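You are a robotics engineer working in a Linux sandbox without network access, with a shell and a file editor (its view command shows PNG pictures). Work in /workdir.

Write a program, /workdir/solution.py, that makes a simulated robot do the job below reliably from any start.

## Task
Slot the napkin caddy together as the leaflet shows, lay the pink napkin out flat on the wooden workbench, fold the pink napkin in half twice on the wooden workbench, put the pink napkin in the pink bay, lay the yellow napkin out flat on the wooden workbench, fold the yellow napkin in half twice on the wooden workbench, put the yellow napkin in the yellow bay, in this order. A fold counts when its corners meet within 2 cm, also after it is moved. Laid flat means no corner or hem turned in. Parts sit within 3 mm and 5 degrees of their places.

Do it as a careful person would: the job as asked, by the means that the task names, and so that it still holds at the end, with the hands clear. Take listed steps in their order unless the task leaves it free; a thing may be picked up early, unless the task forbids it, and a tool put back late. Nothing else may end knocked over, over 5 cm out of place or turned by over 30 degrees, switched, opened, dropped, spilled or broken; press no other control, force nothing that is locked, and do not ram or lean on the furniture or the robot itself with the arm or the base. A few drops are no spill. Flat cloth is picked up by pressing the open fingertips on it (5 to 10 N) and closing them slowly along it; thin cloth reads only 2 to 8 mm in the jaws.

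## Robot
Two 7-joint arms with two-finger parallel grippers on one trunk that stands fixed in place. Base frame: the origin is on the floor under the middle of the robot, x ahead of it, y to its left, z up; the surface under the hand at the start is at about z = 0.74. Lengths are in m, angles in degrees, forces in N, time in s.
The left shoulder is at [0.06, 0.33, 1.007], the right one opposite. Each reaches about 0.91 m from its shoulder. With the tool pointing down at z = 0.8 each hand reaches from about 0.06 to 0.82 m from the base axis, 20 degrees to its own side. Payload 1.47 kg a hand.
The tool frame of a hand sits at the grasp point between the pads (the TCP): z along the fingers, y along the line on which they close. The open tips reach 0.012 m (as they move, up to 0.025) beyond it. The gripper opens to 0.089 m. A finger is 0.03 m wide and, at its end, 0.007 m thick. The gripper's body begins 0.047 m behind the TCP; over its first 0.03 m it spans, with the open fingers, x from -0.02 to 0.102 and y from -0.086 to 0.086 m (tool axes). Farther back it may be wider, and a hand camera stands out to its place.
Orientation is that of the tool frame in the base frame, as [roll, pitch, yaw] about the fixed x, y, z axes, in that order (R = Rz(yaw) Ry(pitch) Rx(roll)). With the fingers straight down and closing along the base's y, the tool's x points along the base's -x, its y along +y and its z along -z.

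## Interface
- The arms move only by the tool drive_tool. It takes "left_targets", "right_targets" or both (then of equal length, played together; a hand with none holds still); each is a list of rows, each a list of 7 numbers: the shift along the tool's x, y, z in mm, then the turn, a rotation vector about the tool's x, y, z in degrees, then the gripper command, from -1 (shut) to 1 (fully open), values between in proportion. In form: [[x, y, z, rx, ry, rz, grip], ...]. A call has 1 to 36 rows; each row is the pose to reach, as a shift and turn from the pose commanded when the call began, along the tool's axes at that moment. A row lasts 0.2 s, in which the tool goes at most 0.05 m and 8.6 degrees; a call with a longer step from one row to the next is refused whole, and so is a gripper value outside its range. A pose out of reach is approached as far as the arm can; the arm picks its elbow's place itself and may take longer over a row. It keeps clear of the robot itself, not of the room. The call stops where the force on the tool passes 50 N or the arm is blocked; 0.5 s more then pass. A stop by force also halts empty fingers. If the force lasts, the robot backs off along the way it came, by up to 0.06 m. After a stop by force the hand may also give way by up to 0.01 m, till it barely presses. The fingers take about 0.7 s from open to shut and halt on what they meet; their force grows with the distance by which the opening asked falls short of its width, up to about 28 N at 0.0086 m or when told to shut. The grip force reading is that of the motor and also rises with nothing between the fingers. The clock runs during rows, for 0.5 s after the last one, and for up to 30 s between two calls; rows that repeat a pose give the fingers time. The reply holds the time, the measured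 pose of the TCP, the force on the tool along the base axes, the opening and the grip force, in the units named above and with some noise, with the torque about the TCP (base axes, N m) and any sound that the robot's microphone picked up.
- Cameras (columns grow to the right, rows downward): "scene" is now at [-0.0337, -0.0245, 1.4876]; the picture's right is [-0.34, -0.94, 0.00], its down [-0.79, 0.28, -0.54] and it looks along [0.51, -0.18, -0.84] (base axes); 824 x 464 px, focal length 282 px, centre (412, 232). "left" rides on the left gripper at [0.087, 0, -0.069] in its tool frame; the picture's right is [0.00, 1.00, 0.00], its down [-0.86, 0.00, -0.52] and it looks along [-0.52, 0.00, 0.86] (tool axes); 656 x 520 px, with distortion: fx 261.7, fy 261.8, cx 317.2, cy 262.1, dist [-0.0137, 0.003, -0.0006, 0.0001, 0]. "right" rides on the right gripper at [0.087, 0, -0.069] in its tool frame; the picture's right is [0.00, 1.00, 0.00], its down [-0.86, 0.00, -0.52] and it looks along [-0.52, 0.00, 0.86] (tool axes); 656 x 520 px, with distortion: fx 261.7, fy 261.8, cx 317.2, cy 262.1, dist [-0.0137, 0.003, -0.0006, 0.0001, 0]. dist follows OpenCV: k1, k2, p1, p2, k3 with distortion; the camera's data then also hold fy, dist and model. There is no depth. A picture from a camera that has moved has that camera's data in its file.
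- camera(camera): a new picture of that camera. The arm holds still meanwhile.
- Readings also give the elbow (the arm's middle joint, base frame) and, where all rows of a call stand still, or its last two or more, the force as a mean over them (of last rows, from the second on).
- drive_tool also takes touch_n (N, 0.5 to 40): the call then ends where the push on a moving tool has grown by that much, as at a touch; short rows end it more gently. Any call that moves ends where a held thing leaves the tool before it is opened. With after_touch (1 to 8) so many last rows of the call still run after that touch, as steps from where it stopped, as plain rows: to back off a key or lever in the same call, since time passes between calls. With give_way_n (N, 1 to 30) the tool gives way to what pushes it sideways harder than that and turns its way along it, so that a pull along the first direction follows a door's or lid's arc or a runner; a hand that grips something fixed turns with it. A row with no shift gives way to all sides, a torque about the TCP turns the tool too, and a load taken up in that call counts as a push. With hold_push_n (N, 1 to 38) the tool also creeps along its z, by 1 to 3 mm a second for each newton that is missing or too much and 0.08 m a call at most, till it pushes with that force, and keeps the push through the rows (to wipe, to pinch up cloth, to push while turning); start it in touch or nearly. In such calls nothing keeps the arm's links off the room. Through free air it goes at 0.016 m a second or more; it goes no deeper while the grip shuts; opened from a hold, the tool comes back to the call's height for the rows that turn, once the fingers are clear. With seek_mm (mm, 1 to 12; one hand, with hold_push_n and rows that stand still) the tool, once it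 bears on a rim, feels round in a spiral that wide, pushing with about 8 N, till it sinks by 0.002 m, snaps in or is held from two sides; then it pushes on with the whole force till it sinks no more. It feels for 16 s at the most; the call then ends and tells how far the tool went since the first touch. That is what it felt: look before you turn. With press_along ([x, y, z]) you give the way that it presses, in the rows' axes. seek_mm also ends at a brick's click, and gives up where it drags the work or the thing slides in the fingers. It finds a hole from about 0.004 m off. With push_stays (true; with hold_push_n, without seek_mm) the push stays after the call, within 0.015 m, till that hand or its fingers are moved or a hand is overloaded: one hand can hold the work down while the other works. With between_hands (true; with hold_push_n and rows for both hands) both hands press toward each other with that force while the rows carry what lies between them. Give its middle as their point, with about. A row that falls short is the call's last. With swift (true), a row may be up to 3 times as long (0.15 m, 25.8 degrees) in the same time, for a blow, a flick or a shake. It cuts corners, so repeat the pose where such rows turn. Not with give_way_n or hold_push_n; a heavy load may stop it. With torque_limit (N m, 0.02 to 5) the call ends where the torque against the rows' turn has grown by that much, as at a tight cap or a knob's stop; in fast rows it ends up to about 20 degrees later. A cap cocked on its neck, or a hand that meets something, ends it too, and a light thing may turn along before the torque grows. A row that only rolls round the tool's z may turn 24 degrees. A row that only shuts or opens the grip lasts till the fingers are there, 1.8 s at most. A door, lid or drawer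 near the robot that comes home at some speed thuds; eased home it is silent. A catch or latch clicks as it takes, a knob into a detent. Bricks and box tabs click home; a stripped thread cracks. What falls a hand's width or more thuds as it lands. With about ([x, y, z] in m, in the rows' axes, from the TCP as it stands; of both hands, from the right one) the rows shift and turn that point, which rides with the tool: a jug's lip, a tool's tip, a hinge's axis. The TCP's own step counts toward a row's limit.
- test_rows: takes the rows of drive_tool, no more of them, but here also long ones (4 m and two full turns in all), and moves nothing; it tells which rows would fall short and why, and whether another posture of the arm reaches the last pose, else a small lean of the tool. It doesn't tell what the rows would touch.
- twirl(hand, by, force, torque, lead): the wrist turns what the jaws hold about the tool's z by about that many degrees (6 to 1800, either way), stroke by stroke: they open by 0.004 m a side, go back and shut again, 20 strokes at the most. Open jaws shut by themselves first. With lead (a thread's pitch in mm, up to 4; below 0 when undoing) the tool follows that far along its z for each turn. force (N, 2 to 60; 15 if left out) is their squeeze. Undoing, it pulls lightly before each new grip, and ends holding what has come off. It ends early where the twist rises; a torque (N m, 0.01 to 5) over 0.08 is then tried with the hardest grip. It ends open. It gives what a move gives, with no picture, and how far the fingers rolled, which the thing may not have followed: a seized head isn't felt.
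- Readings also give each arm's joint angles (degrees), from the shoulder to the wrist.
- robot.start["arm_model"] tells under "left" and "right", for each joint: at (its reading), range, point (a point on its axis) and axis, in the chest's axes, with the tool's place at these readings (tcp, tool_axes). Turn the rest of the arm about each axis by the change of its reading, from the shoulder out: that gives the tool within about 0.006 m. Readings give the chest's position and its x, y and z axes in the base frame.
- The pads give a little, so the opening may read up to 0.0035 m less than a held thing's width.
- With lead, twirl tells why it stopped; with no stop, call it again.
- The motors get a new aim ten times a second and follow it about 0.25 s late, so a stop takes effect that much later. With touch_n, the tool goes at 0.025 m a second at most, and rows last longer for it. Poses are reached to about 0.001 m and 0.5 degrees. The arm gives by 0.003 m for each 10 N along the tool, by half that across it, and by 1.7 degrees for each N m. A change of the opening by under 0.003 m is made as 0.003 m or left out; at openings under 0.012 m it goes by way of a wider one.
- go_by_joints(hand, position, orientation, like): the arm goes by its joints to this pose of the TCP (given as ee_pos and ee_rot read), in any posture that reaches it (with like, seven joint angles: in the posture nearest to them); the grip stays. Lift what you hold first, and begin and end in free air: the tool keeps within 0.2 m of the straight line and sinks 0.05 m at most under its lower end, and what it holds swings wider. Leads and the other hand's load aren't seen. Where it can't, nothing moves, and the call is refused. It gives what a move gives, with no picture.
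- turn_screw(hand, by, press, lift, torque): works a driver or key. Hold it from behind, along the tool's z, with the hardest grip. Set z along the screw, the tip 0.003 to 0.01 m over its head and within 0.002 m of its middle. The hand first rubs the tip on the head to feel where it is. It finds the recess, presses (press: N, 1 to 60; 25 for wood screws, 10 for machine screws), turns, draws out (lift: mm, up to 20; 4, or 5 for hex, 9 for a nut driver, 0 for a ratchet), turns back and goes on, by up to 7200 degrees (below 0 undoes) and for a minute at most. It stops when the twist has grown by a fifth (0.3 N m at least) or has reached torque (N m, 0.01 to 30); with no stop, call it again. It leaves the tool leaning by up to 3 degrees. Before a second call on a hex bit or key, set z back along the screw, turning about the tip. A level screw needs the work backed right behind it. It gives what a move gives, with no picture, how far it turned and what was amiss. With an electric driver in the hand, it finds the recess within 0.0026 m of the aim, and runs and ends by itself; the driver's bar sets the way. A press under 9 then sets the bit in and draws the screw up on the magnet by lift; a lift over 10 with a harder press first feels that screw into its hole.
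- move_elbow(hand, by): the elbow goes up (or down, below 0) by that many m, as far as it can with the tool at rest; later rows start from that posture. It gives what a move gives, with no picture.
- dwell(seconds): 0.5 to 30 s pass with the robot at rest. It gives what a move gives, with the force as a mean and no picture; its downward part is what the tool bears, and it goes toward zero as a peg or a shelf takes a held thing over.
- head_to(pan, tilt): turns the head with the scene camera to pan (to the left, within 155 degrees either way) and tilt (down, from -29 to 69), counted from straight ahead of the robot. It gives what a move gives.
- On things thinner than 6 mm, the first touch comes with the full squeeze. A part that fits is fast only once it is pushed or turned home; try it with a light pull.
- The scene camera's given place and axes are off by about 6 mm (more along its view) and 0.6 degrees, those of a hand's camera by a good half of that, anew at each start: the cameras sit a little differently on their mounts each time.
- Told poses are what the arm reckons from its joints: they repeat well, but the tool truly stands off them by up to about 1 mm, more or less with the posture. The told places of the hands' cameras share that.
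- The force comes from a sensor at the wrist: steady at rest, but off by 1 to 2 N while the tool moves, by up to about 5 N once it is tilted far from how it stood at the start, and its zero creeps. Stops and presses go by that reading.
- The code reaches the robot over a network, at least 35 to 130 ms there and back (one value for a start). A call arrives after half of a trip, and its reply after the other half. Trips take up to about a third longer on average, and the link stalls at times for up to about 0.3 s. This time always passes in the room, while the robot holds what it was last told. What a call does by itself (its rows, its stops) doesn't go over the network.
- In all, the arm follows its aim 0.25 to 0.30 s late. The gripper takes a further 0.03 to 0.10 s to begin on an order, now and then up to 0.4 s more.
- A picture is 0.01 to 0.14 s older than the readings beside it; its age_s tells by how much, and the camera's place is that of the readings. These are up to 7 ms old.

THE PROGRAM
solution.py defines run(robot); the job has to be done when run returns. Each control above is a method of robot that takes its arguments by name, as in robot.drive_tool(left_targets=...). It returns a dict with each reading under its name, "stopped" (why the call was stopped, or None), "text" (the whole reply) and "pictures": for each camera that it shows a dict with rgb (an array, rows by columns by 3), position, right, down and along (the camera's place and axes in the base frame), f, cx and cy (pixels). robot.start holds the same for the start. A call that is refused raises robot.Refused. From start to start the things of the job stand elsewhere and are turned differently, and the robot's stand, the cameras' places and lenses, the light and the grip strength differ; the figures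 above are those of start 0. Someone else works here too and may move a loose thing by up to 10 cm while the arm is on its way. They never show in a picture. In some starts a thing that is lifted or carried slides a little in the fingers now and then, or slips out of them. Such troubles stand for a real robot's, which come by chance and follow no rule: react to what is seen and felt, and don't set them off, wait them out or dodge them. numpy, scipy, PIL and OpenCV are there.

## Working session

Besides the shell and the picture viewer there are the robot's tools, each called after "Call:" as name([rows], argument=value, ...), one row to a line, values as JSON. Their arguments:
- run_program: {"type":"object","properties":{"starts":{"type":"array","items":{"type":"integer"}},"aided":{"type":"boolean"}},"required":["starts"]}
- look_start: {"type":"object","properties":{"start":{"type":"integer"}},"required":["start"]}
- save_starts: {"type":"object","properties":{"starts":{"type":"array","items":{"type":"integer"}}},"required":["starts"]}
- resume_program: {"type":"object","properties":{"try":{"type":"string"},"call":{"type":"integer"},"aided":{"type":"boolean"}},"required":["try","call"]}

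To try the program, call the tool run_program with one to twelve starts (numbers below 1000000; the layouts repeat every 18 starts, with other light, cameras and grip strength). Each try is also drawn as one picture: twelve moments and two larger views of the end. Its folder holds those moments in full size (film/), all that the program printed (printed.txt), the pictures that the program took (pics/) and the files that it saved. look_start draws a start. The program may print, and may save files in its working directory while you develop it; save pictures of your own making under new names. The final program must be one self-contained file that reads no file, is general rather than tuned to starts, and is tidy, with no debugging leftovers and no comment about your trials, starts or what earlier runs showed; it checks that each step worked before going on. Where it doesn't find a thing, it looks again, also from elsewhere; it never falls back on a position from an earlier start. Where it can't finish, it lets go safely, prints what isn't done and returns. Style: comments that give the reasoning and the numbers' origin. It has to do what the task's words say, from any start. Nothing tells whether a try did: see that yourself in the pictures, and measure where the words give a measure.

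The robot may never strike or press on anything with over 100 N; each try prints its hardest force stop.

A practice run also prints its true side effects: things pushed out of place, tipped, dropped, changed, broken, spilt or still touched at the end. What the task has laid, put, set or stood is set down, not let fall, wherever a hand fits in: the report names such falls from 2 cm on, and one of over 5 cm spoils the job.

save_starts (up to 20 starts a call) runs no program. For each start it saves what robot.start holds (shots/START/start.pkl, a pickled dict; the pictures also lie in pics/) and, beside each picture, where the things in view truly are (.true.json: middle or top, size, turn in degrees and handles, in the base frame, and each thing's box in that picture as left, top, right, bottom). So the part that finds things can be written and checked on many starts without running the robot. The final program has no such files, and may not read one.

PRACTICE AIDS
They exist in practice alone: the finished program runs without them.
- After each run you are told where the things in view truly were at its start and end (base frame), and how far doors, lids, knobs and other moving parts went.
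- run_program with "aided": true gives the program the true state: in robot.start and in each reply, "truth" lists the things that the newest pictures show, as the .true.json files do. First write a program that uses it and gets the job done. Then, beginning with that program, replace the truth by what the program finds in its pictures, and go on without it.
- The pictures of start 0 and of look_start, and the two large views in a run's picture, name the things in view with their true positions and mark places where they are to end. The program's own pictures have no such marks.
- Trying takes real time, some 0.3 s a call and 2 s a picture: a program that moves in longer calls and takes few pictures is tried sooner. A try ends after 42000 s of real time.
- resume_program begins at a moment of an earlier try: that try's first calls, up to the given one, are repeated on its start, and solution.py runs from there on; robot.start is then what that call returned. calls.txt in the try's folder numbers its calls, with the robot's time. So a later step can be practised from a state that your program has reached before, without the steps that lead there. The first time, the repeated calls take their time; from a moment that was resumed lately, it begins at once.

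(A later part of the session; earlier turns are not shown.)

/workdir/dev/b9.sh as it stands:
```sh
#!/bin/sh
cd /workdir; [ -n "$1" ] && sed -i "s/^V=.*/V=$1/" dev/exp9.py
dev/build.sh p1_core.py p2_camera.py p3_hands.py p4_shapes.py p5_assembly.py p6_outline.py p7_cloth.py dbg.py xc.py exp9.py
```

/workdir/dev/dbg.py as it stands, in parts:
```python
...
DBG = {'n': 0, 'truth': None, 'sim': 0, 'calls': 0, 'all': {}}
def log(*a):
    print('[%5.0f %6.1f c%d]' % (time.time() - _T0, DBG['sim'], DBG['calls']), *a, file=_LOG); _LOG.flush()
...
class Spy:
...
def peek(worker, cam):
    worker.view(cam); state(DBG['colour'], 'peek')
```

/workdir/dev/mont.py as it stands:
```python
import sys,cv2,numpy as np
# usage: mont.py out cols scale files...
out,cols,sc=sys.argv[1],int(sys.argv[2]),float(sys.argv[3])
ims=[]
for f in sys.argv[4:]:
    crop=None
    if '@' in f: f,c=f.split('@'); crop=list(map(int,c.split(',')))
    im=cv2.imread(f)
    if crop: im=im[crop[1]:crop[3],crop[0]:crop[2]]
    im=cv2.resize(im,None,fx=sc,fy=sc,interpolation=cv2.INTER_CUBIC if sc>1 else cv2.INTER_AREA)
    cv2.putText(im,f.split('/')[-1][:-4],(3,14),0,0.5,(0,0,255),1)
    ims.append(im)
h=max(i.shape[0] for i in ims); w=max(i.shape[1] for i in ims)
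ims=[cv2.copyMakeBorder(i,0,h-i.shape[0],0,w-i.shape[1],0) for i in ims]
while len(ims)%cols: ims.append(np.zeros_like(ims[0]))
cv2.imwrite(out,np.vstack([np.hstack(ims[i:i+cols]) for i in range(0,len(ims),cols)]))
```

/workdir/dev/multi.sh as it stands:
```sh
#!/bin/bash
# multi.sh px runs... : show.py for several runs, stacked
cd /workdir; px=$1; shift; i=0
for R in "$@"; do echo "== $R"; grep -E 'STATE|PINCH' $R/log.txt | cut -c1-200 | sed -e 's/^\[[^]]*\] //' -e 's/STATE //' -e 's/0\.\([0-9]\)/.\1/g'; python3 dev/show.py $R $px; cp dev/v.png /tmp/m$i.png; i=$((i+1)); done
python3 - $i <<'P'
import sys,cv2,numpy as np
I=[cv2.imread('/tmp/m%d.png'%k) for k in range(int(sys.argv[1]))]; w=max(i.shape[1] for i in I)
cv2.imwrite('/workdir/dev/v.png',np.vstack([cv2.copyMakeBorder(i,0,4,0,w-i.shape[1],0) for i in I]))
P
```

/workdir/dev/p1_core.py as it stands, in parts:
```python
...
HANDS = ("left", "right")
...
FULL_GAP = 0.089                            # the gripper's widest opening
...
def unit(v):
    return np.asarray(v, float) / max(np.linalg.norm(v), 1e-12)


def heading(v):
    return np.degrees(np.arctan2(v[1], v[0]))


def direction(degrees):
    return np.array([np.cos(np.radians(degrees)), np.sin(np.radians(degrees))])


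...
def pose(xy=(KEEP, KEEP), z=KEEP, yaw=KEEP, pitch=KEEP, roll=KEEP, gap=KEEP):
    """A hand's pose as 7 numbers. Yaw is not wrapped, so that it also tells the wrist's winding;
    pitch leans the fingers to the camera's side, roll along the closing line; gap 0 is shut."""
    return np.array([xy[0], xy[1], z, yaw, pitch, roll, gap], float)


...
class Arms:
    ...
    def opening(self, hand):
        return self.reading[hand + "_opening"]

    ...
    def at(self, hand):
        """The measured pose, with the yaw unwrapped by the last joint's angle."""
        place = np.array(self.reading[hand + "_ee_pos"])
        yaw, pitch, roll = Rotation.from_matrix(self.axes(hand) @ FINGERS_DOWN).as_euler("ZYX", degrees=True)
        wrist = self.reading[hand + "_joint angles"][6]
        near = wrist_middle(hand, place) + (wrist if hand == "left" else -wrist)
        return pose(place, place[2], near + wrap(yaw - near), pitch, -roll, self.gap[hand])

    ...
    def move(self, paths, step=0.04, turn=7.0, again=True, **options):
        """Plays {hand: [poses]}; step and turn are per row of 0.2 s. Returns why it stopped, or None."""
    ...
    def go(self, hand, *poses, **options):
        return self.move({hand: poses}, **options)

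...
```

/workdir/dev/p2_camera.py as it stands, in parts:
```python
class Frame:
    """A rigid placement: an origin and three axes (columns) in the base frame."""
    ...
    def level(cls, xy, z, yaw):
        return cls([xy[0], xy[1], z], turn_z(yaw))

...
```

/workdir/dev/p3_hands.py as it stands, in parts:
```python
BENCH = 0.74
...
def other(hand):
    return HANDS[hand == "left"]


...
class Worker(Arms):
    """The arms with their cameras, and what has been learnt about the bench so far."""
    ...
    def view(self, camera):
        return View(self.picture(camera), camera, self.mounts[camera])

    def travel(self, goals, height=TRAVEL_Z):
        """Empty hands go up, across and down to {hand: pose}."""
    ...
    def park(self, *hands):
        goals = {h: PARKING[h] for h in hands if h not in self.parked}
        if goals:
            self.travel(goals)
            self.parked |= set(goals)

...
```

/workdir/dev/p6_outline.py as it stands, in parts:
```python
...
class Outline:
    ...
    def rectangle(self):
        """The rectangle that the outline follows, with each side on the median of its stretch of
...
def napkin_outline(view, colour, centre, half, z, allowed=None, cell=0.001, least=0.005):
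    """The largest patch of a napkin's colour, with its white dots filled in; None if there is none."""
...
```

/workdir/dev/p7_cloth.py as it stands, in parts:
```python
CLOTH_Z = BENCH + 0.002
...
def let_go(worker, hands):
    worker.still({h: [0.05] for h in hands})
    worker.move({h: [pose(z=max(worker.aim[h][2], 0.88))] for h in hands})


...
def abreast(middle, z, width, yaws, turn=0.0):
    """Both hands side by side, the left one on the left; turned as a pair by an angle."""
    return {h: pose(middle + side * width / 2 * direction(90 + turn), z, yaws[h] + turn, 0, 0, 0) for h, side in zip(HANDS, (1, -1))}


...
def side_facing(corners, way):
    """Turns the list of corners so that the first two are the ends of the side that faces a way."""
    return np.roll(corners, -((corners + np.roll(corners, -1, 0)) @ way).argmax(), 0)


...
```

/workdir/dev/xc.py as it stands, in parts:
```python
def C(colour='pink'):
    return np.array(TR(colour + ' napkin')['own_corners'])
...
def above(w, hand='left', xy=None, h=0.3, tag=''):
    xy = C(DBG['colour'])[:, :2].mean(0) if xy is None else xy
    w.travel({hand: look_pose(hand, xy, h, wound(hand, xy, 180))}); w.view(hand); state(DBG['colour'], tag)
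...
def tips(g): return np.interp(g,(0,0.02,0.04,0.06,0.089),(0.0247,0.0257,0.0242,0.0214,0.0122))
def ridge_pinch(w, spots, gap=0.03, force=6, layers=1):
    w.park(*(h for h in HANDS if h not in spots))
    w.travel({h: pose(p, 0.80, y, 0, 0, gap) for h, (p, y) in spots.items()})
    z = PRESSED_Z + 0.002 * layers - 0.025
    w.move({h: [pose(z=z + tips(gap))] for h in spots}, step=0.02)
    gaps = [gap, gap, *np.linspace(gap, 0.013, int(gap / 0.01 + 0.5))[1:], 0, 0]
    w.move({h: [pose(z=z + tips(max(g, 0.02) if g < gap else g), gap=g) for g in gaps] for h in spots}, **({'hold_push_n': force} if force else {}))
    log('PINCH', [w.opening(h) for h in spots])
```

```bash
cd /workdir; R=runs/024_start68; grep -E 'TEST|TURN' $R/log.txt | cut -c1-260; python3 dev/mont.py dev/v.png 3 1.3 $(for f in $R/v*.png; do echo $f@60,0,520,400; done)
```

```text
[    8  234.0 c2] TURN 0 {'left': (np.True_, np.float64(104.06519047431158)), 'right': (np.True_, np.float64(-132.71960887693677))}
[   31  246.2 c5] TEST 0.16 every row is in reach
[   36  248.8 c6] TEST got 0.15950028213141193
[   36  248.8 c6] TEST 0.14 every row is in reach
[   38  250.0 c7] TEST got 0.14020032096967538
[   38  250.0 c7] TEST 0.125 every row is in reach
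[   40  251.1 c8] TEST got 0.12550035856522482
[   40  251.1 c8] TEST 0.11 every row is in reach
[   42  252.2 c9] TEST got 0.11060004520794736
[   42  252.2 c9] TEST 0.1 every row is in reach
[   45  253.5 c10] TEST touched
[   77  268.3 c16] TURN -90 {'left': (np.True_, np.float64(24.136001770469363)), 'right': (np.False_, np.float64(-243.3837576107108))}
[   77  268.3 c16] TURN 90 {'left': (np.False_, np.float64(223.45892832015704)), 'right': (np.True_, np.float64(-43.337692385195425))}
```

View /workdir/dev/v.png

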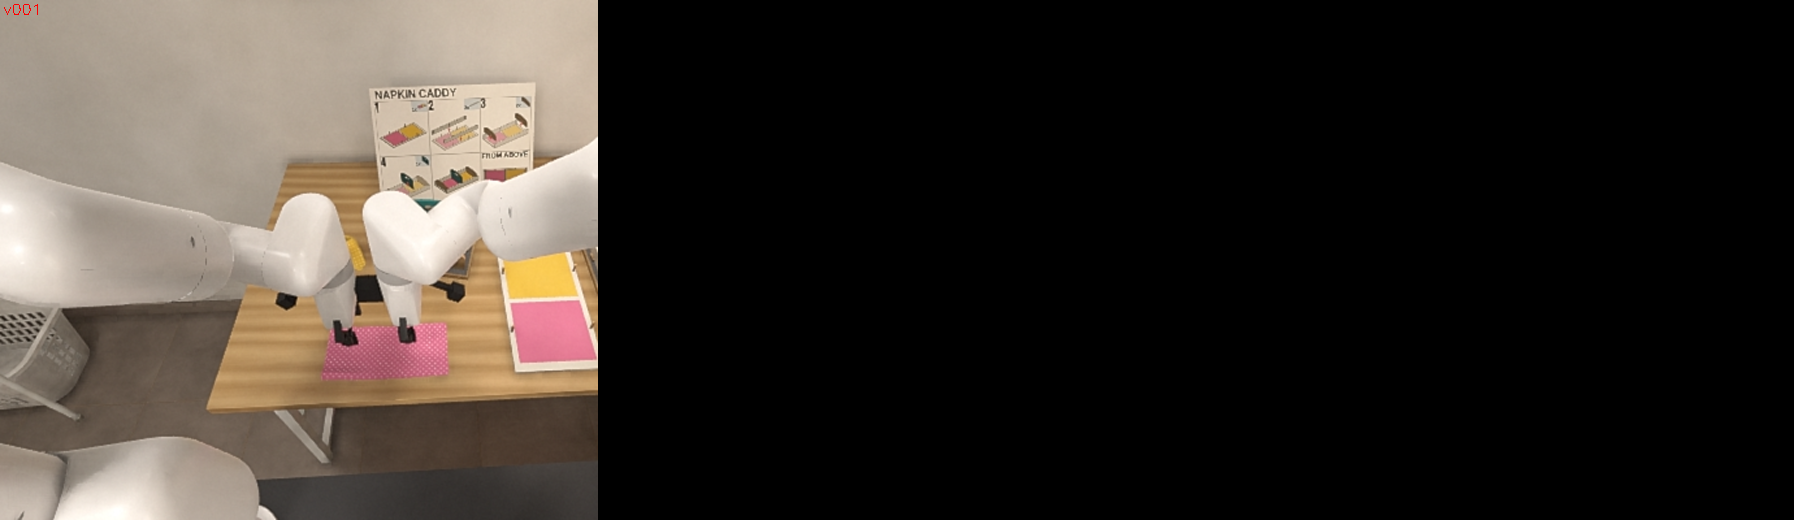

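```bash
cd /workdir
python3 - <<'E'
s=open('dev/xc.py').read()
s=s.replace("w.travel({h: pose(p, 0.80, y, 0, 0, gap) for h, (p, y) in spots.items()})","""if len(spots) == 2:
        m = np.mean([p for p, y in spots.values()], 0)
        w.travel({h: pose(m + 0.13 * unit(p - m), 0.85, y, lean, 0, gap) for h, (p, y) in spots.items()})
    w.travel({h: pose(p, 0.80, y, lean, 0, gap) for h, (p, y) in spots.items()})""").replace("force=6, layers=1):\n    w.park(*(h for h in HANDS if h not in spots))\n    if","force=6, layers=1, lean=0):\n    w.park(*(h for h in HANDS if h not in spots))\n    if")
s+='''
def twist(w, hand, at, yaw, by, to, force=4):
    w.park(other(hand)); w.travel({hand: pose(at, 0.80, yaw, 0, 0, FULL_GAP)})
    w.go(hand, pose(z=BENCH + 0.004 + tips(FULL_GAP) + 0.001), step=0.02)
    w.go(hand, pose(), pose(), pose(), pose(to, yaw=yaw + by), hold_push_n=force, turn=6)
    w.go(hand, pose(z=0.86))
def fold2(w, edge, gap=0.06, width=0.112, force=6):
    c = C()[:, :2]; r = napkin_outline(w.view('left'), 'pink', c.mean(0), 0.25, CLOTH_Z).rectangle()[0]
    r = side_facing(r, [1, 0]); turn = heading(r[1] + r[2] - r[0] - r[3]) - 90; mid = r.mean(0); log('STATE rect', mid, turn)
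    yaws = {'left': 270, 'right': -270}; s = abreast(mid, 0.8, width, yaws, turn)
    ridge_pinch(w, {h: (s[h][:2], s[h][3]) for h in HANDS}, gap=gap, layers=2, lean=-2, force=force); peek(w, 'left'); peek(w, 'right')
    def path(*ps, turn=0, **k): w.move({h: [abreast(np.array([x, mid[1]]), z, width - 0.001, yaws, turn)[h] + [0, 0, 0, 0, -2, 0, 0] for x, z in ps] for h in HANDS}, **k)
    path((mid[0], 0.90), turn=turn, step=0.025); peek(w, 'scene')
    path((edge - 0.03, 0.90), (edge - 0.03, 0.90), (edge - 0.03, 0.82), (edge + 0.02, 0.80), (edge + 0.07, 0.787), (edge + 0.15, 0.778), step=0.025); peek(w, 'left')
    let_go(w, HANDS); w.move({h: [abreast(np.array([edge + 0.15, mid[1]]), 0.93, 0.26, yaws)[h]] for h in HANDS}); w.park('right'); above(w, tag='FOLD2')
'''
open('dev/xc.py','w').write(s)
E
cat > dev/exp9.py <<'E'
V=1
def run(robot):
    robot=Spy(robot); w=Worker(robot); DBG['colour']='pink'; w.parked={'right'}; w.caddy=Frame.level((0.523,-0.24),0.748,0); edge=0.308
    c=C()[:,:2]
    if V==1:
        mid=c.mean(0)+[0.062,0]; twist(w,'left',mid,180,-90,[edge+0.135,mid[1]]); above(w,tag='twisted')
    else:
        mid=c[2:].mean(0)+[0.123,0]; yaws={'left':90,'right':-270}; s=abreast(mid,0.8,0.205,yaws,90)
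        ridge_pinch(w,{h:(s[h][:2],s[h][3]) for h in HANDS}); peek(w,'left')
        def path(*ps,**k): w.move({h:[abreast(mid+[0,y],z,0.203,yaws,90)[h] for y,z in ps] for h in HANDS},**k)
        path((0,0.84),(-0.07,0.882),(-0.07,0.882),step=0.025); peek(w,'scene')
        path((-0.04,0.870),(-0.01,0.85),(0.03,0.815),(0.06,0.79),(0.09,0.775),step=0.02); peek(w,'left')
        let_go(w,HANDS); w.move({h:[abreast(mid+[0,0.09],0.93,0.26,yaws,45)[h]] for h in HANDS}); w.park('right'); above(w,tag='FOLD1')
    fold2(w,edge)
E
dev/b9.sh 1
```

```text
(no output)
```

Call:
resume_program(try="020_start68", call=124, aided=true)

```text
start 68: the program ran to its end; ended at 290 s after 31 calls; force stops 0; side effects: none; picture: runs/025_start68/film.png
truly, at the start (base frame, m): caddy side middle [0.517, -0.445, 0.762], turned -89.0 degrees; caddy side middle [0.517, -0.395, 0.762], turned 91.0 degrees; caddy end board middle [0.648, 0.022, 0.776], turned -103.0 degrees; caddy end board middle [0.706, 0.008, 0.776], turned -103.0 degrees; caddy divider middle [0.765, -0.005, 0.796], turned -103.0 degrees; pink napkin middle [0.451, 0.324, 0.758], its own corners [[0.44, 0.317, 0.744], [0.382, 0.256, 0.751], [0.488, 0.257, 0.741], [0.531, 0.432, 0.741]], 36% lying open; wooden workbench top [0.698, -0.31, 0.74], turned -90.0 degrees; pink bay top [0.439, -0.24, 0.748], turned -90.0 degrees; yellow napkin middle [0.725, 0.288, 0.755], its own corners [[0.774, 0.382, 0.755], [0.74, 0.326, 0.741], [0.639, 0.191, 0.741], [0.768, 0.342, 0.785]], 25% lying open; yellow bay top [0.606, -0.24, 0.748], turned -90.0 degrees; napkin caddy middle [0.523, -0.24, 0.756], turned -90.0 degrees; narrow tray middle [0.517, -0.42, 0.747], turned -89.0 degrees; board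 tray middle [0.706, 0.008, 0.751], turned -103.0 degrees
truly, at the end (base frame, m): caddy side middle [0.517, -0.445, 0.762], turned -89.0 degrees; caddy side middle [0.517, -0.395, 0.762], turned 91.0 degrees; caddy end board middle [0.648, 0.022, 0.776], turned -103.0 degrees; caddy end board middle [0.706, 0.008, 0.776], turned -103.0 degrees; caddy divider middle [0.765, -0.005, 0.796], turned -103.0 degrees; pink napkin middle [0.423, 0.122, 0.743], its own corners [[0.37, 0.189, 0.75], [0.363, 0.179, 0.742], [0.357, 0.178, 0.749], [0.372, 0.189, 0.746]], 26% lying open; wooden workbench top [0.698, -0.31, 0.74], turned -90.0 degrees; pink bay top [0.439, -0.24, 0.748], turned -90.0 degrees; yellow napkin middle [0.725, 0.288, 0.755], its own corners [[0.774, 0.382, 0.755], [0.74, 0.326, 0.741], [0.639, 0.191, 0.741], [0.768, 0.342, 0.785]], 25% lying open; yellow bay top [0.606, -0.24, 0.748], turned -90.0 degrees; narrow tray middle [0.517, -0.42, 0.747], turned -89.0 degrees
```

```bash
cd /workdir; dev/b9.sh 2
```

```text
(no output)
```

Call:
resume_program(try="017_start68", call=104, aided=true)

```text
start 68: the program ran to its end; ended at 270 s after 42 calls; force stops 0; side effects: none; picture: runs/026_start68/film.png
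truly, at the start (base frame, m): caddy side middle [0.517, -0.445, 0.762], turned -89.0 degrees; caddy side middle [0.517, -0.395, 0.762], turned 91.0 degrees; caddy end board middle [0.648, 0.022, 0.776], turned -103.0 degrees; caddy end board middle [0.706, 0.008, 0.776], turned -103.0 degrees; caddy divider middle [0.765, -0.005, 0.796], turned -103.0 degrees; pink napkin middle [0.451, 0.324, 0.758], its own corners [[0.44, 0.317, 0.744], [0.382, 0.256, 0.751], [0.488, 0.257, 0.741], [0.531, 0.432, 0.741]], 36% lying open; wooden workbench top [0.698, -0.31, 0.74], turned -90.0 degrees; pink bay top [0.439, -0.24, 0.748], turned -90.0 degrees; yellow napkin middle [0.725, 0.288, 0.755], its own corners [[0.774, 0.382, 0.755], [0.74, 0.326, 0.741], [0.639, 0.191, 0.741], [0.768, 0.342, 0.785]], 25% lying open; yellow bay top [0.606, -0.24, 0.748], turned -90.0 degrees; napkin caddy middle [0.523, -0.24, 0.756], turned -90.0 degrees; narrow tray middle [0.517, -0.42, 0.747], turned -89.0 degrees; board tray middle [0.706, 0.008, 0.751], turned -103.0 degrees
truly, at the end (base frame, m): caddy side middle [0.517, -0.445, 0.762], turned -89.0 degrees; caddy side middle [0.517, -0.395, 0.762], turned 91.0 degrees; caddy end board middle [0.648, 0.022, 0.776], turned -103.0 degrees; caddy end board middle [0.706, 0.008, 0.776], turned -103.0 degrees; caddy divider middle [0.765, -0.005, 0.796], turned -103.0 degrees; pink napkin middle [0.422, 0.157, 0.745], its own corners [[0.392, 0.12, 0.751], [0.37, 0.098, 0.741], [0.36, 0.094, 0.748], [0.341, 0.114, 0.748]], 27% lying open; wooden workbench top [0.698, -0.31, 0.74], turned -90.0 degrees; pink bay top [0.439, -0.24, 0.748], turned -90.0 degrees; yellow bay top [0.606, -0.24, 0.748], turned -90.0 degrees; narrow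 tray middle [0.517, -0.42, 0.747], turned -89.0 degrees
```

```bash
cd /workdir; dev/multi.sh 300 runs/02[56]_start68
```

```text
== runs/025_start68
twisted open .5 top .748 d [255, 5, 254, 1, 255, 254] [[.569, .184, .741], [.314, .176, .741], [.314, .179, .746], [.568, .184, .742]] 
rect [.4455 .1196] 1.4415741
PINCH [.0095, .0037]
peek open .41 top .767 d [209, 5, 207, 1, 208, 208] [[.549, .183, .741], [.34, .175, .741], [.341, .178, .746], [.548, .183, .742]] 
peek open .41 top .767 d [209, 5, 207, 1, 208, 208] [[.549, .183, .741], [.34, .175, .741], [.341, .178, .746], [.548, .183, .742]] 
peek open .07 top .901 d [5, 23, 31, 13, 20, 16] [[.441, .177, .774], [.44, .174, .77], [.423, .185, .781], [.454, .18, .775]] 
peek open .22 top .778 d [14, 7, 17, 4, 15, 14] [[.37, .19, .749], [.363, .179, .743], [.358, .18, .748], [.372, .19, .745]] 
FOLD2 open .26 top .757 d [14, 9, 18, 4, 17, 14] [[.37, .189, .75], [.363, .179, .742], [.357, .178, .749], [.372, .189, .746]] 
== runs/026_start68
PINCH [.0024, .0024]
peek open .85 top .756 d [219, 246, 228, 233, 328, 327] [[.548, .238, .751], [.566, .019, .756], [.321, .001, .743], [.315, .229, .741]] 
peek open .18 top .869 d [85, 240, 11, 222, 230, 236] [[.534, .106, .745], [.555, .023, .751], [.315, .034, .743], [.32, .044, .742]] 
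peek open .45 top .761 d [47, 247, 5, 223, 221, 250] [[.535, .139, .748], [.566, .105, .761], [.319, .092, .748], [.316, .096, .751]] 
FOLD1 open .47 top .76 d [48, 243, 5, 223, 221, 246] [[.535, .139, .748], [.562, .101, .76], [.319, .092, .748], [.316, .096, .751]] 
rect [.4447 .1553] -.76084137
PINCH [.0024, .0031]
peek open .36 top .768 d [45, 185, 5, 169, 167, 188] [[.51, .136, .748], [.531, .097, .76], [.346, .104, .747], [.343, .107, .751]] 
peek open .36 top .768 d [45, 185, 5, 169, 167, 188] [[.51, .136, .748], [.531, .097, .76], [.346, .104, .747], [.343, .107, .751]] 
peek open .1 top .901 d [52, 51, 30, 45, 40, 66] [[.432, .128, .796], [.476, .1, .787], [.426, .095, .774], [.421, .116, .753]] 
peek open .23 top .777 d [32, 12, 27, 51, 41, 33] [[.392, .12, .751], [.37, .098, .741], [.36, .094, .748], [.341, .114, .748]] 
FOLD2 open .27 top .76 d [32, 12, 27, 51, 41, 33] [[.392, .12, .751], [.37, .098, .741], [.36, .094, .748], [.341, .114, .748]] 
```

View /workdir/dev/v.png

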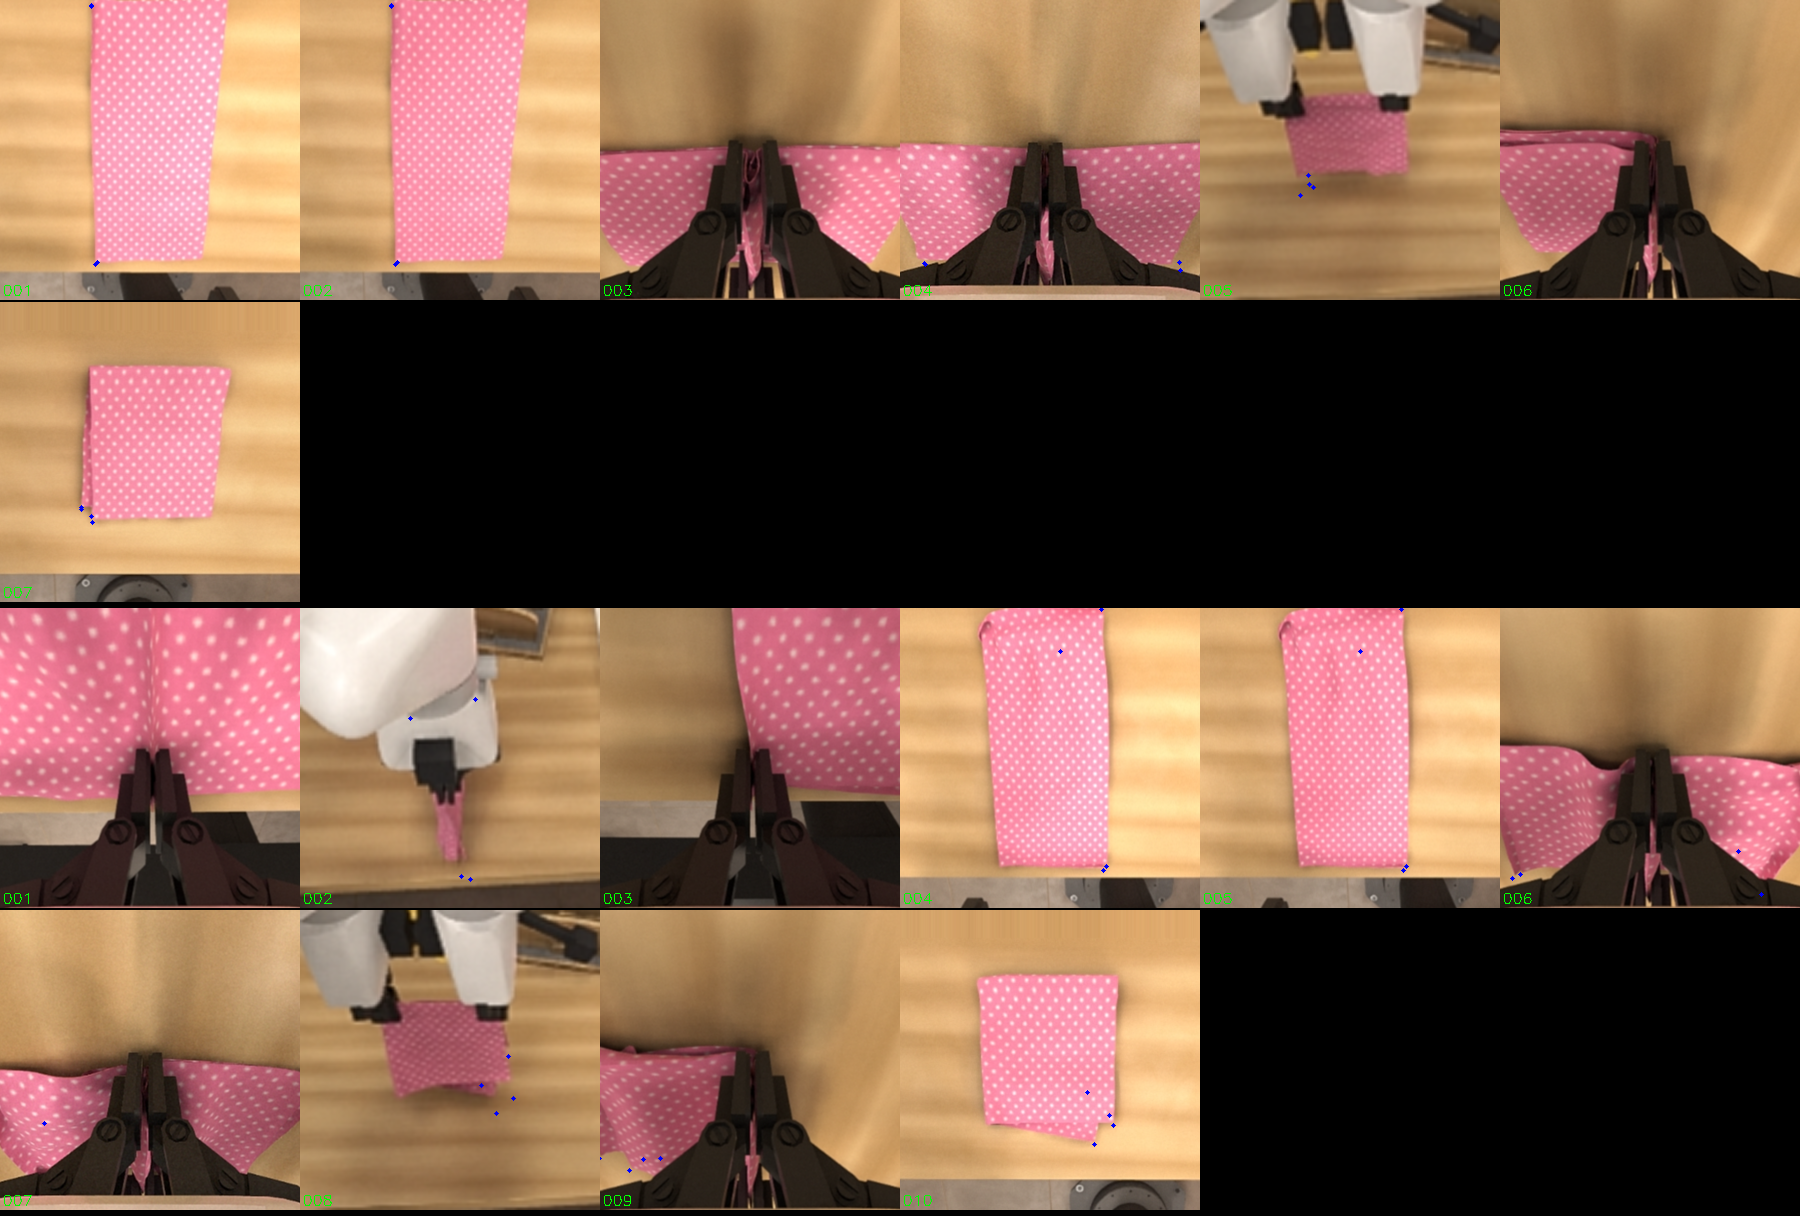

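```bash
cd /workdir
R=runs/025_start68; python3 dev/mont.py dev/v.png 3 4 $R/v003.png@245,270,395,420 $R/v004.png@245,270,395,420 $R/v006.png@225,270,375,420; grep -n "camera" $R/calls.txt | tail -8 | head -3; grep -A3 -B3 hold_push $R/log.txt | tail -8 | cut -c1-250
```

```text
124:124 228.8 s camera
133:133 246.2 s camera
134:134 246.4 s camera
--
[   64  255.9 c13]     l[0.4424, 0.2494, 0.85][-179.9, 2.1, 91.4] F[-0.2, -0.2, 0.2] o0.0598 j7=99 r[0.4485, -0.0103, 0.8498][180.0, 2.3, -88.5] F[0.3, -0.2, 0.4] o0.0598 j7=124 
[   66  257.6 c14]     l[0.4439, 0.1753, 0.8003][-179.9, 2.1, 91.4] F[-0.3, -0.3, 0.4] o0.0598 j7=112 r[0.4466, 0.0631, 0.7992][180.0, 2.2, -88.5] F[0.2, -0.2, 0.4] o0.0598 j7=130 
[   69  258.7 c15]     l[0.4442, 0.1757, 0.7657][-179.8, 2.0, 91.4] F[-0.1, -0.1, 0.1] o0.0598 j7=113 r[0.447, 0.0634, 0.767][180.0, 2.3, -88.5] F[0.1, -0.1, 0.6] o0.0598 j7=129 
[  143  266.8 c16]    {'hold_push_n': 6} l[0.4456, 0.1747, 0.7669][179.8, 2.1, 91.4] F[-0.76, 0.49, 5.97] o0.0095 j7=113 r[0.4485, 0.0653, 0.766][180.0, 2.2, -88.5] F[-0.74, -0.16, 6.09] o0.0037 j7=129 
[  143  266.8 c16] PINCH [0.0095, 0.0037]
[  145  266.8 c17]    pic v003 left
[  145  266.8 c17] STATE peek open 0.41 top 0.767 d [209, 5, 207, 1, 208, 208] [[0.549, 0.183, 0.741], [0.34, 0.175, 0.741], [0.341, 0.178, 0.746], [0.548, 0.183, 0.742]] 
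```

View /workdir/dev/v.png

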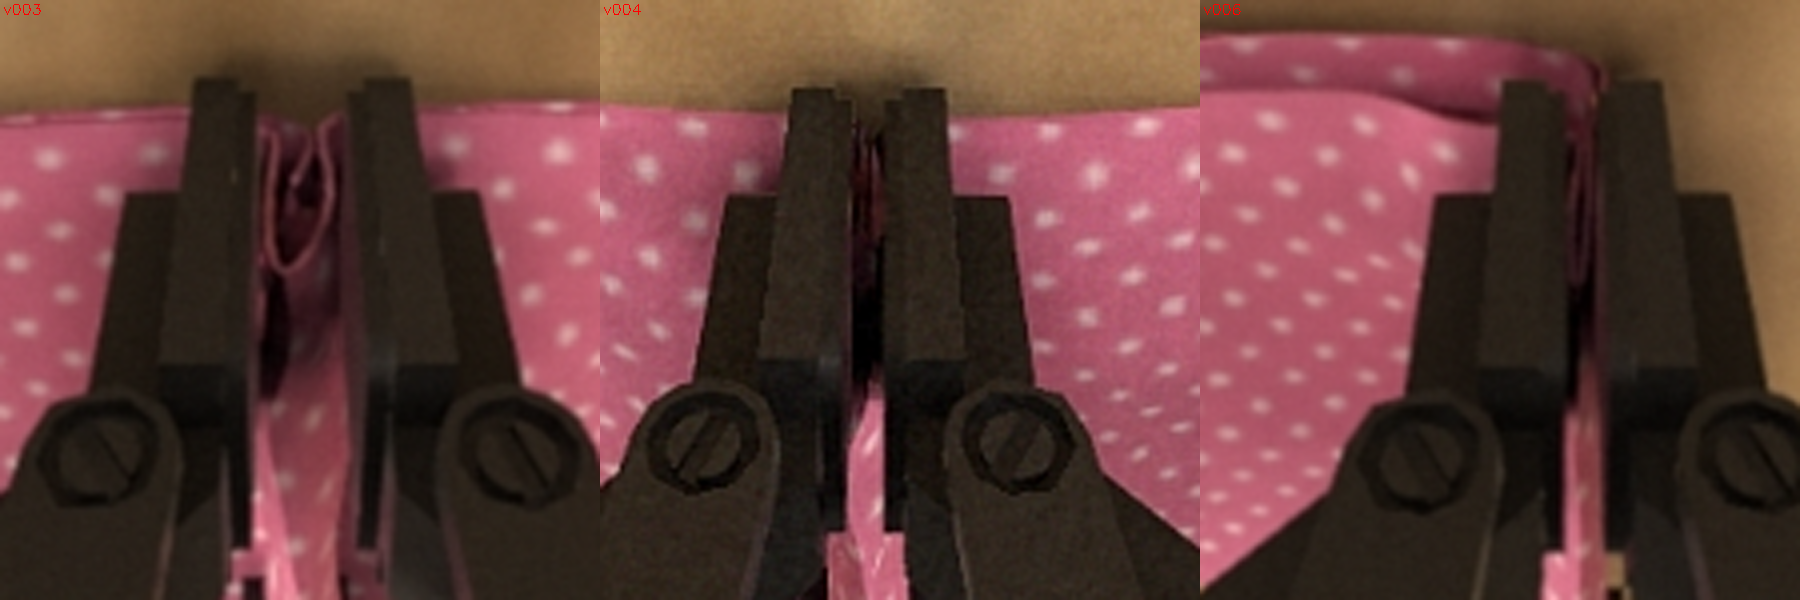

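```bash
cd /workdir; python3 - <<'E'
s=open('dev/xc.py').read()
a=s.index('def fold2(')
s=s[:a]+'''def fold2(w, edge, gap=0.06, width=0.112, force=6, off=0.0, endz=0.778, slack=0.002):
    c = C()[:, :2]; far = c[c[:, 0].argsort()[2:]].mean(0); near = c[c[:, 0].argsort()[:2]].mean(0)
    turn = heading(far - near); mid = (far + near) / 2 - 0.063 * direction(turn + 90) + [off, 0]
    yaws = {'left': 270, 'right': -270}; s = abreast(mid, 0.8, width, yaws, turn)
    ridge_pinch(w, {h: (s[h][:2], s[h][3]) for h in HANDS}, gap=gap, layers=2, lean=-2, force=force); peek(w, 'left')
    width = np.linalg.norm(w.at('left')[:2] - w.at('right')[:2]) - slack
    def path(*ps, turn=0, **k): w.move({h: [abreast(np.array([x, mid[1]]), z, width, yaws, turn)[h] + [0, 0, 0, 0, -2, 0, 0] for x, z in ps] for h in HANDS}, **k)
    path((mid[0], 0.90), turn=turn, step=0.025)
    path((edge - 0.03, 0.90), (edge - 0.03, 0.90), (edge - 0.03, 0.82), (edge + 0.02, 0.80), (edge + 0.07, max(endz, 0.787)), (edge + 0.15, endz), step=0.025); peek(w, 'left')
    let_go(w, HANDS); w.move({h: [abreast(np.array([edge + 0.15, mid[1]]), 0.93, 0.26, yaws)[h]] for h in HANDS}); w.park('right'); above(w, tag='FOLD2')
    return np.array([edge + 0.15, mid[1]])
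def relay(w, edge, base, dy=0.0, gap=0.045, back=0.004):
    # base: where the jaws were at release
    inner = base - [back, -dy]
    w.travel({'left': pose(inner + [gap / 2, 0], 0.80, 270, 0, 0, gap)})
    z = BENCH + 0.006
    w.go('left', pose(z=z + tips(gap) + 0.002), step=0.02)
    gaps = [gap, gap, *np.linspace(gap, 0.013, 4)[1:], 0, 0]
    w.move({'left': [pose(inner + [g / 2, 0], gap=g) for g in gaps]}, hold_push_n=5); log('PINCH', w.opening('left')); peek(w, 'left')
    w.go('left', pose(z=0.90), step=0.025); peek(w, 'scene')
    w.go('left', *[pose((x, inner[1]), z) for x, z in ((edge - 0.03, 0.9), (edge - 0.03, 0.83), (edge + 0.02, 0.80), (edge + 0.07, 0.787), (edge + 0.14, 0.778))], step=0.025)
    let_go(w, ['left']); above(w, tag='MOVED')
'''
open('dev/xc.py','w').write(s)
E
cat > dev/exp9.py <<'E'
V=1
def run(robot):
    robot=Spy(robot); w=Worker(robot); DBG['colour']='pink'; w.parked={'right'}; w.caddy=Frame.level((0.523,-0.24),0.748,0); edge=0.308
    k={1:dict(gap=0.045),2:dict(gap=0.06,force=10,off=-0.003),3:dict(gap=0.045,force=10,off=-0.003,endz=0.795),4:dict(gap=0.033,force=10)}[V]
    base=fold2(w,edge,**k); relay(w,edge,base,dy=(0,0,0.015,0.015,0)[V])
E
dev/b9.sh 1
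```

```text
(no output)
```

Call:
resume_program(try="025_start68", call=134, aided=true)

```text
start 68: the program ran to its end; ended at 314 s after 34 calls; force stops 0; side effects: none; picture: runs/027_start68/film.png
truly, at the start (base frame, m): caddy side middle [0.517, -0.445, 0.762], turned -89.0 degrees; caddy side middle [0.517, -0.395, 0.762], turned 91.0 degrees; caddy end board middle [0.648, 0.022, 0.776], turned -103.0 degrees; caddy end board middle [0.706, 0.008, 0.776], turned -103.0 degrees; caddy divider middle [0.765, -0.005, 0.796], turned -103.0 degrees; pink napkin middle [0.451, 0.324, 0.758], its own corners [[0.44, 0.317, 0.744], [0.382, 0.256, 0.751], [0.488, 0.257, 0.741], [0.531, 0.432, 0.741]], 36% lying open; wooden workbench top [0.698, -0.31, 0.74], turned -90.0 degrees; pink bay top [0.439, -0.24, 0.748], turned -90.0 degrees; yellow napkin middle [0.725, 0.288, 0.755], its own corners [[0.774, 0.382, 0.755], [0.74, 0.326, 0.741], [0.639, 0.191, 0.741], [0.768, 0.342, 0.785]], 25% lying open; yellow bay top [0.606, -0.24, 0.748], turned -90.0 degrees; napkin caddy middle [0.523, -0.24, 0.756], turned -90.0 degrees; narrow tray middle [0.517, -0.42, 0.747], turned -89.0 degrees; board tray middle [0.706, 0.008, 0.751], turned -103.0 degrees
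truly, at the end (base frame, m): caddy side middle [0.517, -0.445, 0.762], turned -89.0 degrees; caddy side middle [0.517, -0.395, 0.762], turned 91.0 degrees; caddy end board middle [0.648, 0.022, 0.776], turned -103.0 degrees; caddy end board middle [0.706, 0.008, 0.776], turned -103.0 degrees; caddy divider middle [0.765, -0.005, 0.796], turned -103.0 degrees; pink napkin middle [0.408, 0.123, 0.745], its own corners [[0.411, 0.181, 0.741], [0.335, 0.195, 0.741], [0.348, 0.202, 0.746], [0.427, 0.178, 0.741]], 27% lying open; wooden workbench top [0.698, -0.31, 0.74], turned -90.0 degrees; pink bay top [0.439, -0.24, 0.748], turned -90.0 degrees; yellow napkin middle [0.725, 0.288, 0.755], its own corners [[0.774, 0.382, 0.755], [0.74, 0.326, 0.741], [0.639, 0.191, 0.741], [0.768, 0.342, 0.785]], 25% lying open; yellow bay top [0.606, -0.24, 0.748], turned -90.0 degrees; narrow tray middle [0.517, -0.42, 0.747], turned -89.0 degrees
```

```bash
cd /workdir; dev/b9.sh 2
```

```text
(no output)
```

Call:
resume_program(try="025_start68", call=134, aided=true)

```text
start 68: the program ran to its end; ended at 312 s after 33 calls; force stops 0; side effects: none; picture: runs/028_start68/film.png
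truly, at the start (base frame, m): caddy side middle [0.517, -0.445, 0.762], turned -89.0 degrees; caddy side middle [0.517, -0.395, 0.762], turned 91.0 degrees; caddy end board middle [0.648, 0.022, 0.776], turned -103.0 degrees; caddy end board middle [0.706, 0.008, 0.776], turned -103.0 degrees; caddy divider middle [0.765, -0.005, 0.796], turned -103.0 degrees; pink napkin middle [0.451, 0.324, 0.758], its own corners [[0.44, 0.317, 0.744], [0.382, 0.256, 0.751], [0.488, 0.257, 0.741], [0.531, 0.432, 0.741]], 36% lying open; wooden workbench top [0.698, -0.31, 0.74], turned -90.0 degrees; pink bay top [0.439, -0.24, 0.748], turned -90.0 degrees; yellow napkin middle [0.725, 0.288, 0.755], its own corners [[0.774, 0.382, 0.755], [0.74, 0.326, 0.741], [0.639, 0.191, 0.741], [0.768, 0.342, 0.785]], 25% lying open; yellow bay top [0.606, -0.24, 0.748], turned -90.0 degrees; napkin caddy middle [0.523, -0.24, 0.756], turned -90.0 degrees; narrow tray middle [0.517, -0.42, 0.747], turned -89.0 degrees; board tray middle [0.706, 0.008, 0.751], turned -103.0 degrees
truly, at the end (base frame, m): caddy side middle [0.517, -0.445, 0.762], turned -89.0 degrees; caddy side middle [0.517, -0.395, 0.762], turned 91.0 degrees; caddy end board middle [0.648, 0.022, 0.776], turned -103.0 degrees; caddy end board middle [0.706, 0.008, 0.776], turned -103.0 degrees; caddy divider middle [0.765, -0.005, 0.796], turned -103.0 degrees; pink napkin middle [0.401, 0.123, 0.744], its own corners [[0.332, 0.182, 0.747], [0.348, 0.182, 0.747], [0.347, 0.182, 0.753], [0.337, 0.182, 0.746]], 26% lying open; wooden workbench top [0.698, -0.31, 0.74], turned -90.0 degrees; pink bay top [0.439, -0.24, 0.748], turned -90.0 degrees; yellow napkin middle [0.725, 0.288, 0.755], its own corners [[0.774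, 0.382, 0.755], [0.74, 0.326, 0.741], [0.639, 0.191, 0.741], [0.768, 0.342, 0.785]], 25% lying open; yellow bay top [0.606, -0.24, 0.748], turned -90.0 degrees; narrow tray middle [0.517, -0.42, 0.747], turned -89.0 degrees
```

```bash
cd /workdir; dev/b9.sh 3
```

```text
(no output)
```

Call:
resume_program(try="025_start68", call=134, aided=true)

```text
start 68: the program ran to its end; ended at 311 s after 34 calls; force stops 0; side effects: none; picture: runs/029_start68/film.png
truly, at the start (base frame, m): caddy side middle [0.517, -0.445, 0.762], turned -89.0 degrees; caddy side middle [0.517, -0.395, 0.762], turned 91.0 degrees; caddy end board middle [0.648, 0.022, 0.776], turned -103.0 degrees; caddy end board middle [0.706, 0.008, 0.776], turned -103.0 degrees; caddy divider middle [0.765, -0.005, 0.796], turned -103.0 degrees; pink napkin middle [0.451, 0.324, 0.758], its own corners [[0.44, 0.317, 0.744], [0.382, 0.256, 0.751], [0.488, 0.257, 0.741], [0.531, 0.432, 0.741]], 36% lying open; wooden workbench top [0.698, -0.31, 0.74], turned -90.0 degrees; pink bay top [0.439, -0.24, 0.748], turned -90.0 degrees; yellow napkin middle [0.725, 0.288, 0.755], its own corners [[0.774, 0.382, 0.755], [0.74, 0.326, 0.741], [0.639, 0.191, 0.741], [0.768, 0.342, 0.785]], 25% lying open; yellow bay top [0.606, -0.24, 0.748], turned -90.0 degrees; napkin caddy middle [0.523, -0.24, 0.756], turned -90.0 degrees; narrow tray middle [0.517, -0.42, 0.747], turned -89.0 degrees; board tray middle [0.706, 0.008, 0.751], turned -103.0 degrees
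truly, at the end (base frame, m): caddy side middle [0.517, -0.445, 0.762], turned -89.0 degrees; caddy side middle [0.517, -0.395, 0.762], turned 91.0 degrees; caddy end board middle [0.648, 0.022, 0.776], turned -103.0 degrees; caddy end board middle [0.706, 0.008, 0.776], turned -103.0 degrees; caddy divider middle [0.765, -0.005, 0.796], turned -103.0 degrees; pink napkin middle [0.39, 0.115, 0.754], its own corners [[0.36, 0.125, 0.741], [0.365, 0.114, 0.741], [0.35, 0.205, 0.742], [0.33, 0.173, 0.747]], 23% lying open; wooden workbench top [0.698, -0.31, 0.74], turned -90.0 degrees; pink bay top [0.439, -0.24, 0.748], turned -90.0 degrees; yellow napkin middle [0.725, 0.288, 0.755], its own corners [[0.774, 0.382, 0.755], [0.74, 0.326, 0.741], [0.639, 0.191, 0.741], [0.768, 0.342, 0.785]], 25% lying open; yellow bay top [0.606, -0.24, 0.748], turned -90.0 degrees; narrow tray middle [0.517, -0.42, 0.747], turned -89.0 degrees
```

```bash
cd /workdir; dev/b9.sh 4
```

```text
(no output)
```

Call:
resume_program(try="025_start68", call=134, aided=true)

```text
start 68: the program ran to its end; ended at 311 s after 34 calls; force stops 0; side effects: none; picture: runs/030_start68/film.png
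truly, at the start (base frame, m): caddy side middle [0.517, -0.445, 0.762], turned -89.0 degrees; caddy side middle [0.517, -0.395, 0.762], turned 91.0 degrees; caddy end board middle [0.648, 0.022, 0.776], turned -103.0 degrees; caddy end board middle [0.706, 0.008, 0.776], turned -103.0 degrees; caddy divider middle [0.765, -0.005, 0.796], turned -103.0 degrees; pink napkin middle [0.451, 0.324, 0.758], its own corners [[0.44, 0.317, 0.744], [0.382, 0.256, 0.751], [0.488, 0.257, 0.741], [0.531, 0.432, 0.741]], 36% lying open; wooden workbench top [0.698, -0.31, 0.74], turned -90.0 degrees; pink bay top [0.439, -0.24, 0.748], turned -90.0 degrees; yellow napkin middle [0.725, 0.288, 0.755], its own corners [[0.774, 0.382, 0.755], [0.74, 0.326, 0.741], [0.639, 0.191, 0.741], [0.768, 0.342, 0.785]], 25% lying open; yellow bay top [0.606, -0.24, 0.748], turned -90.0 degrees; napkin caddy middle [0.523, -0.24, 0.756], turned -90.0 degrees; narrow tray middle [0.517, -0.42, 0.747], turned -89.0 degrees; board tray middle [0.706, 0.008, 0.751], turned -103.0 degrees
truly, at the end (base frame, m): caddy side middle [0.517, -0.445, 0.762], turned -89.0 degrees; caddy side middle [0.517, -0.395, 0.762], turned 91.0 degrees; caddy end board middle [0.648, 0.022, 0.776], turned -103.0 degrees; caddy end board middle [0.706, 0.008, 0.776], turned -103.0 degrees; caddy divider middle [0.765, -0.005, 0.796], turned -103.0 degrees; pink napkin middle [0.38, 0.118, 0.755], its own corners [[0.322, 0.118, 0.741], [0.329, 0.138, 0.74], [0.352, 0.211, 0.743], [0.356, 0.194, 0.741]], 25% lying open; wooden workbench top [0.698, -0.31, 0.74], turned -90.0 degrees; pink bay top [0.439, -0.24, 0.748], turned -90.0 degrees; yellow napkin middle [0.725, 0.288, 0.755], its own corners [[0.774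, 0.382, 0.755], [0.74, 0.326, 0.741], [0.639, 0.191, 0.741], [0.768, 0.342, 0.785]], 25% lying open; yellow bay top [0.606, -0.24, 0.748], turned -90.0 degrees; narrow tray middle [0.517, -0.42, 0.747], turned -89.0 degrees
```

```bash
cd /workdir; dev/multi.sh 300 runs/02[789]_start68 runs/030_start68
```

```text
== runs/027_start68
PINCH [.0041, .0037]
peek open .45 top .758 d [225, 8, 218, 2, 220, 223] [[.558, .179, .741], [.333, .178, .741], [.338, .182, .747], [.556, .179, .742]] 
peek open .25 top .768 d [74, 15, 79, 16, 63, 90] [[.42, .182, .741], [.346, .183, .741], [.358, .192, .746], [.436, .18, .74]] 
FOLD2 open .26 top .763 d [76, 16, 80, 17, 63, 93] [[.419, .182, .741], [.343, .183, .741], [.356, .192, .745], [.436, .18, .741]] 
PINCH .0
peek open .26 top .76 d [72, 16, 77, 17, 60, 89] [[.422, .181, .741], [.35, .186, .741], [.363, .195, .745], [.439, .178, .741]] 
peek open .26 top .759 d [73, 16, 78, 17, 61, 90] [[.42, .182, .741], [.347, .187, .741], [.36, .196, .745], [.437, .179, .741]] 
MOVED open .27 top .756 d [77, 15, 82, 16, 66, 93] [[.411, .181, .741], [.335, .195, .741], [.348, .202, .746], [.427, .178, .741]] 
== runs/028_start68
PINCH [.0041, .0037]
peek open .41 top .767 d [202, 4, 201, 1, 202, 201] [[.543, .187, .741], [.341, .179, .741], [.341, .18, .745], [.542, .187, .742]] 
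peek open .22 top .777 d [9, 7, 16, 3, 12, 12] [[.365, .186, .745], [.359, .179, .743], [.355, .179, .749], [.368, .187, .744]] 
FOLD2 open .26 top .76 d [11, 6, 16, 4, 13, 13] [[.364, .186, .746], [.357, .178, .743], [.354, .178, .749], [.368, .186, .745]] 
PINCH .0054
peek open .23 top .769 d [8, 7, 11, 4, 8, 11] [[.359, .19, .746], [.355, .183, .743], [.355, .184, .75], [.363, .191, .745]] 
peek open .08 top .887 d [20, 16, 28, 3, 31, 17] [[.438, .181, .75], [.44, .179, .77], [.429, .188, .779], [.439, .181, .753]] 
MOVED open .26 top .763 d [15, 6, 12, 5, 16, 11] [[.332, .182, .747], [.348, .182, .747], [.347, .182, .753], [.337, .182, .746]] 
== runs/029_start68
PINCH [.0099, .0031]
peek open .43 top .758 d [223, 5, 221, 1, 222, 222] [[.556, .183, .741], [.333, .175, .741], [.334, .177, .746], [.555, .182, .742]] 
peek open .27 top .786 d [25, 72, 9, 63, 63, 76] [[.313, .137, .748], [.325, .115, .745], [.36, .179, .746], [.355, .185, .751]] 
FOLD2 open .3 top .762 d [25, 72, 10, 63, 62, 76] [[.313, .137, .748], [.325, .115, .745], [.36, .178, .745], [.355, .185, .751]] 
PINCH .002
peek open .3 top .76 d [29, 65, 15, 58, 60, 71] [[.303, .136, .748], [.322, .113, .745], [.351, .172, .75], [.339, .182, .751]] 
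peek open .12 top .886 d [25, 80, 36, 78, 65, 84] [[.4, .132, .749], [.412, .11, .743], [.437, .181, .772], [.464, .177, .748]] 
MOVED open .23 top .791 d [12, 92, 38, 56, 80, 68] [[.36, .125, .741], [.365, .114, .741], [.35, .205, .742], [.33, .173, .747]] 
== runs/030_start68
PINCH [.002, .0024]
peek open .46 top .759 d [244, 11, 227, 11, 238, 233] [[.567, .178, .741], [.323, .171, .741], [.329, .179, .747], [.556, .182, .741]] 
peek open .28 top .769 d [16, 56, 59, 115, 72, 102] [[.312, .108, .746], [.316, .124, .742], [.344, .173, .741], [.403, .179, .741]] 
FOLD2 open .29 top .767 d [18, 56, 61, 117, 73, 104] [[.31, .109, .745], [.313, .127, .742], [.342, .175, .741], [.403, .18, .741]] 
PINCH .0092
peek open .29 top .768 d [17, 57, 58, 115, 73, 103] [[.304, .113, .746], [.308, .13, .742], [.339, .178, .741], [.397, .182, .741]] 
peek open .14 top .895 d [17, 85, 56, 137, 99, 127] [[.386, .129, .745], [.392, .145, .742], [.453, .198, .77], [.504, .183, .79]] 
MOVED open .25 top .788 d [21, 76, 17, 83, 97, 62] [[.322, .118, .741], [.329, .138, .74], [.352, .211, .743], [.356, .194, .741]] 
```

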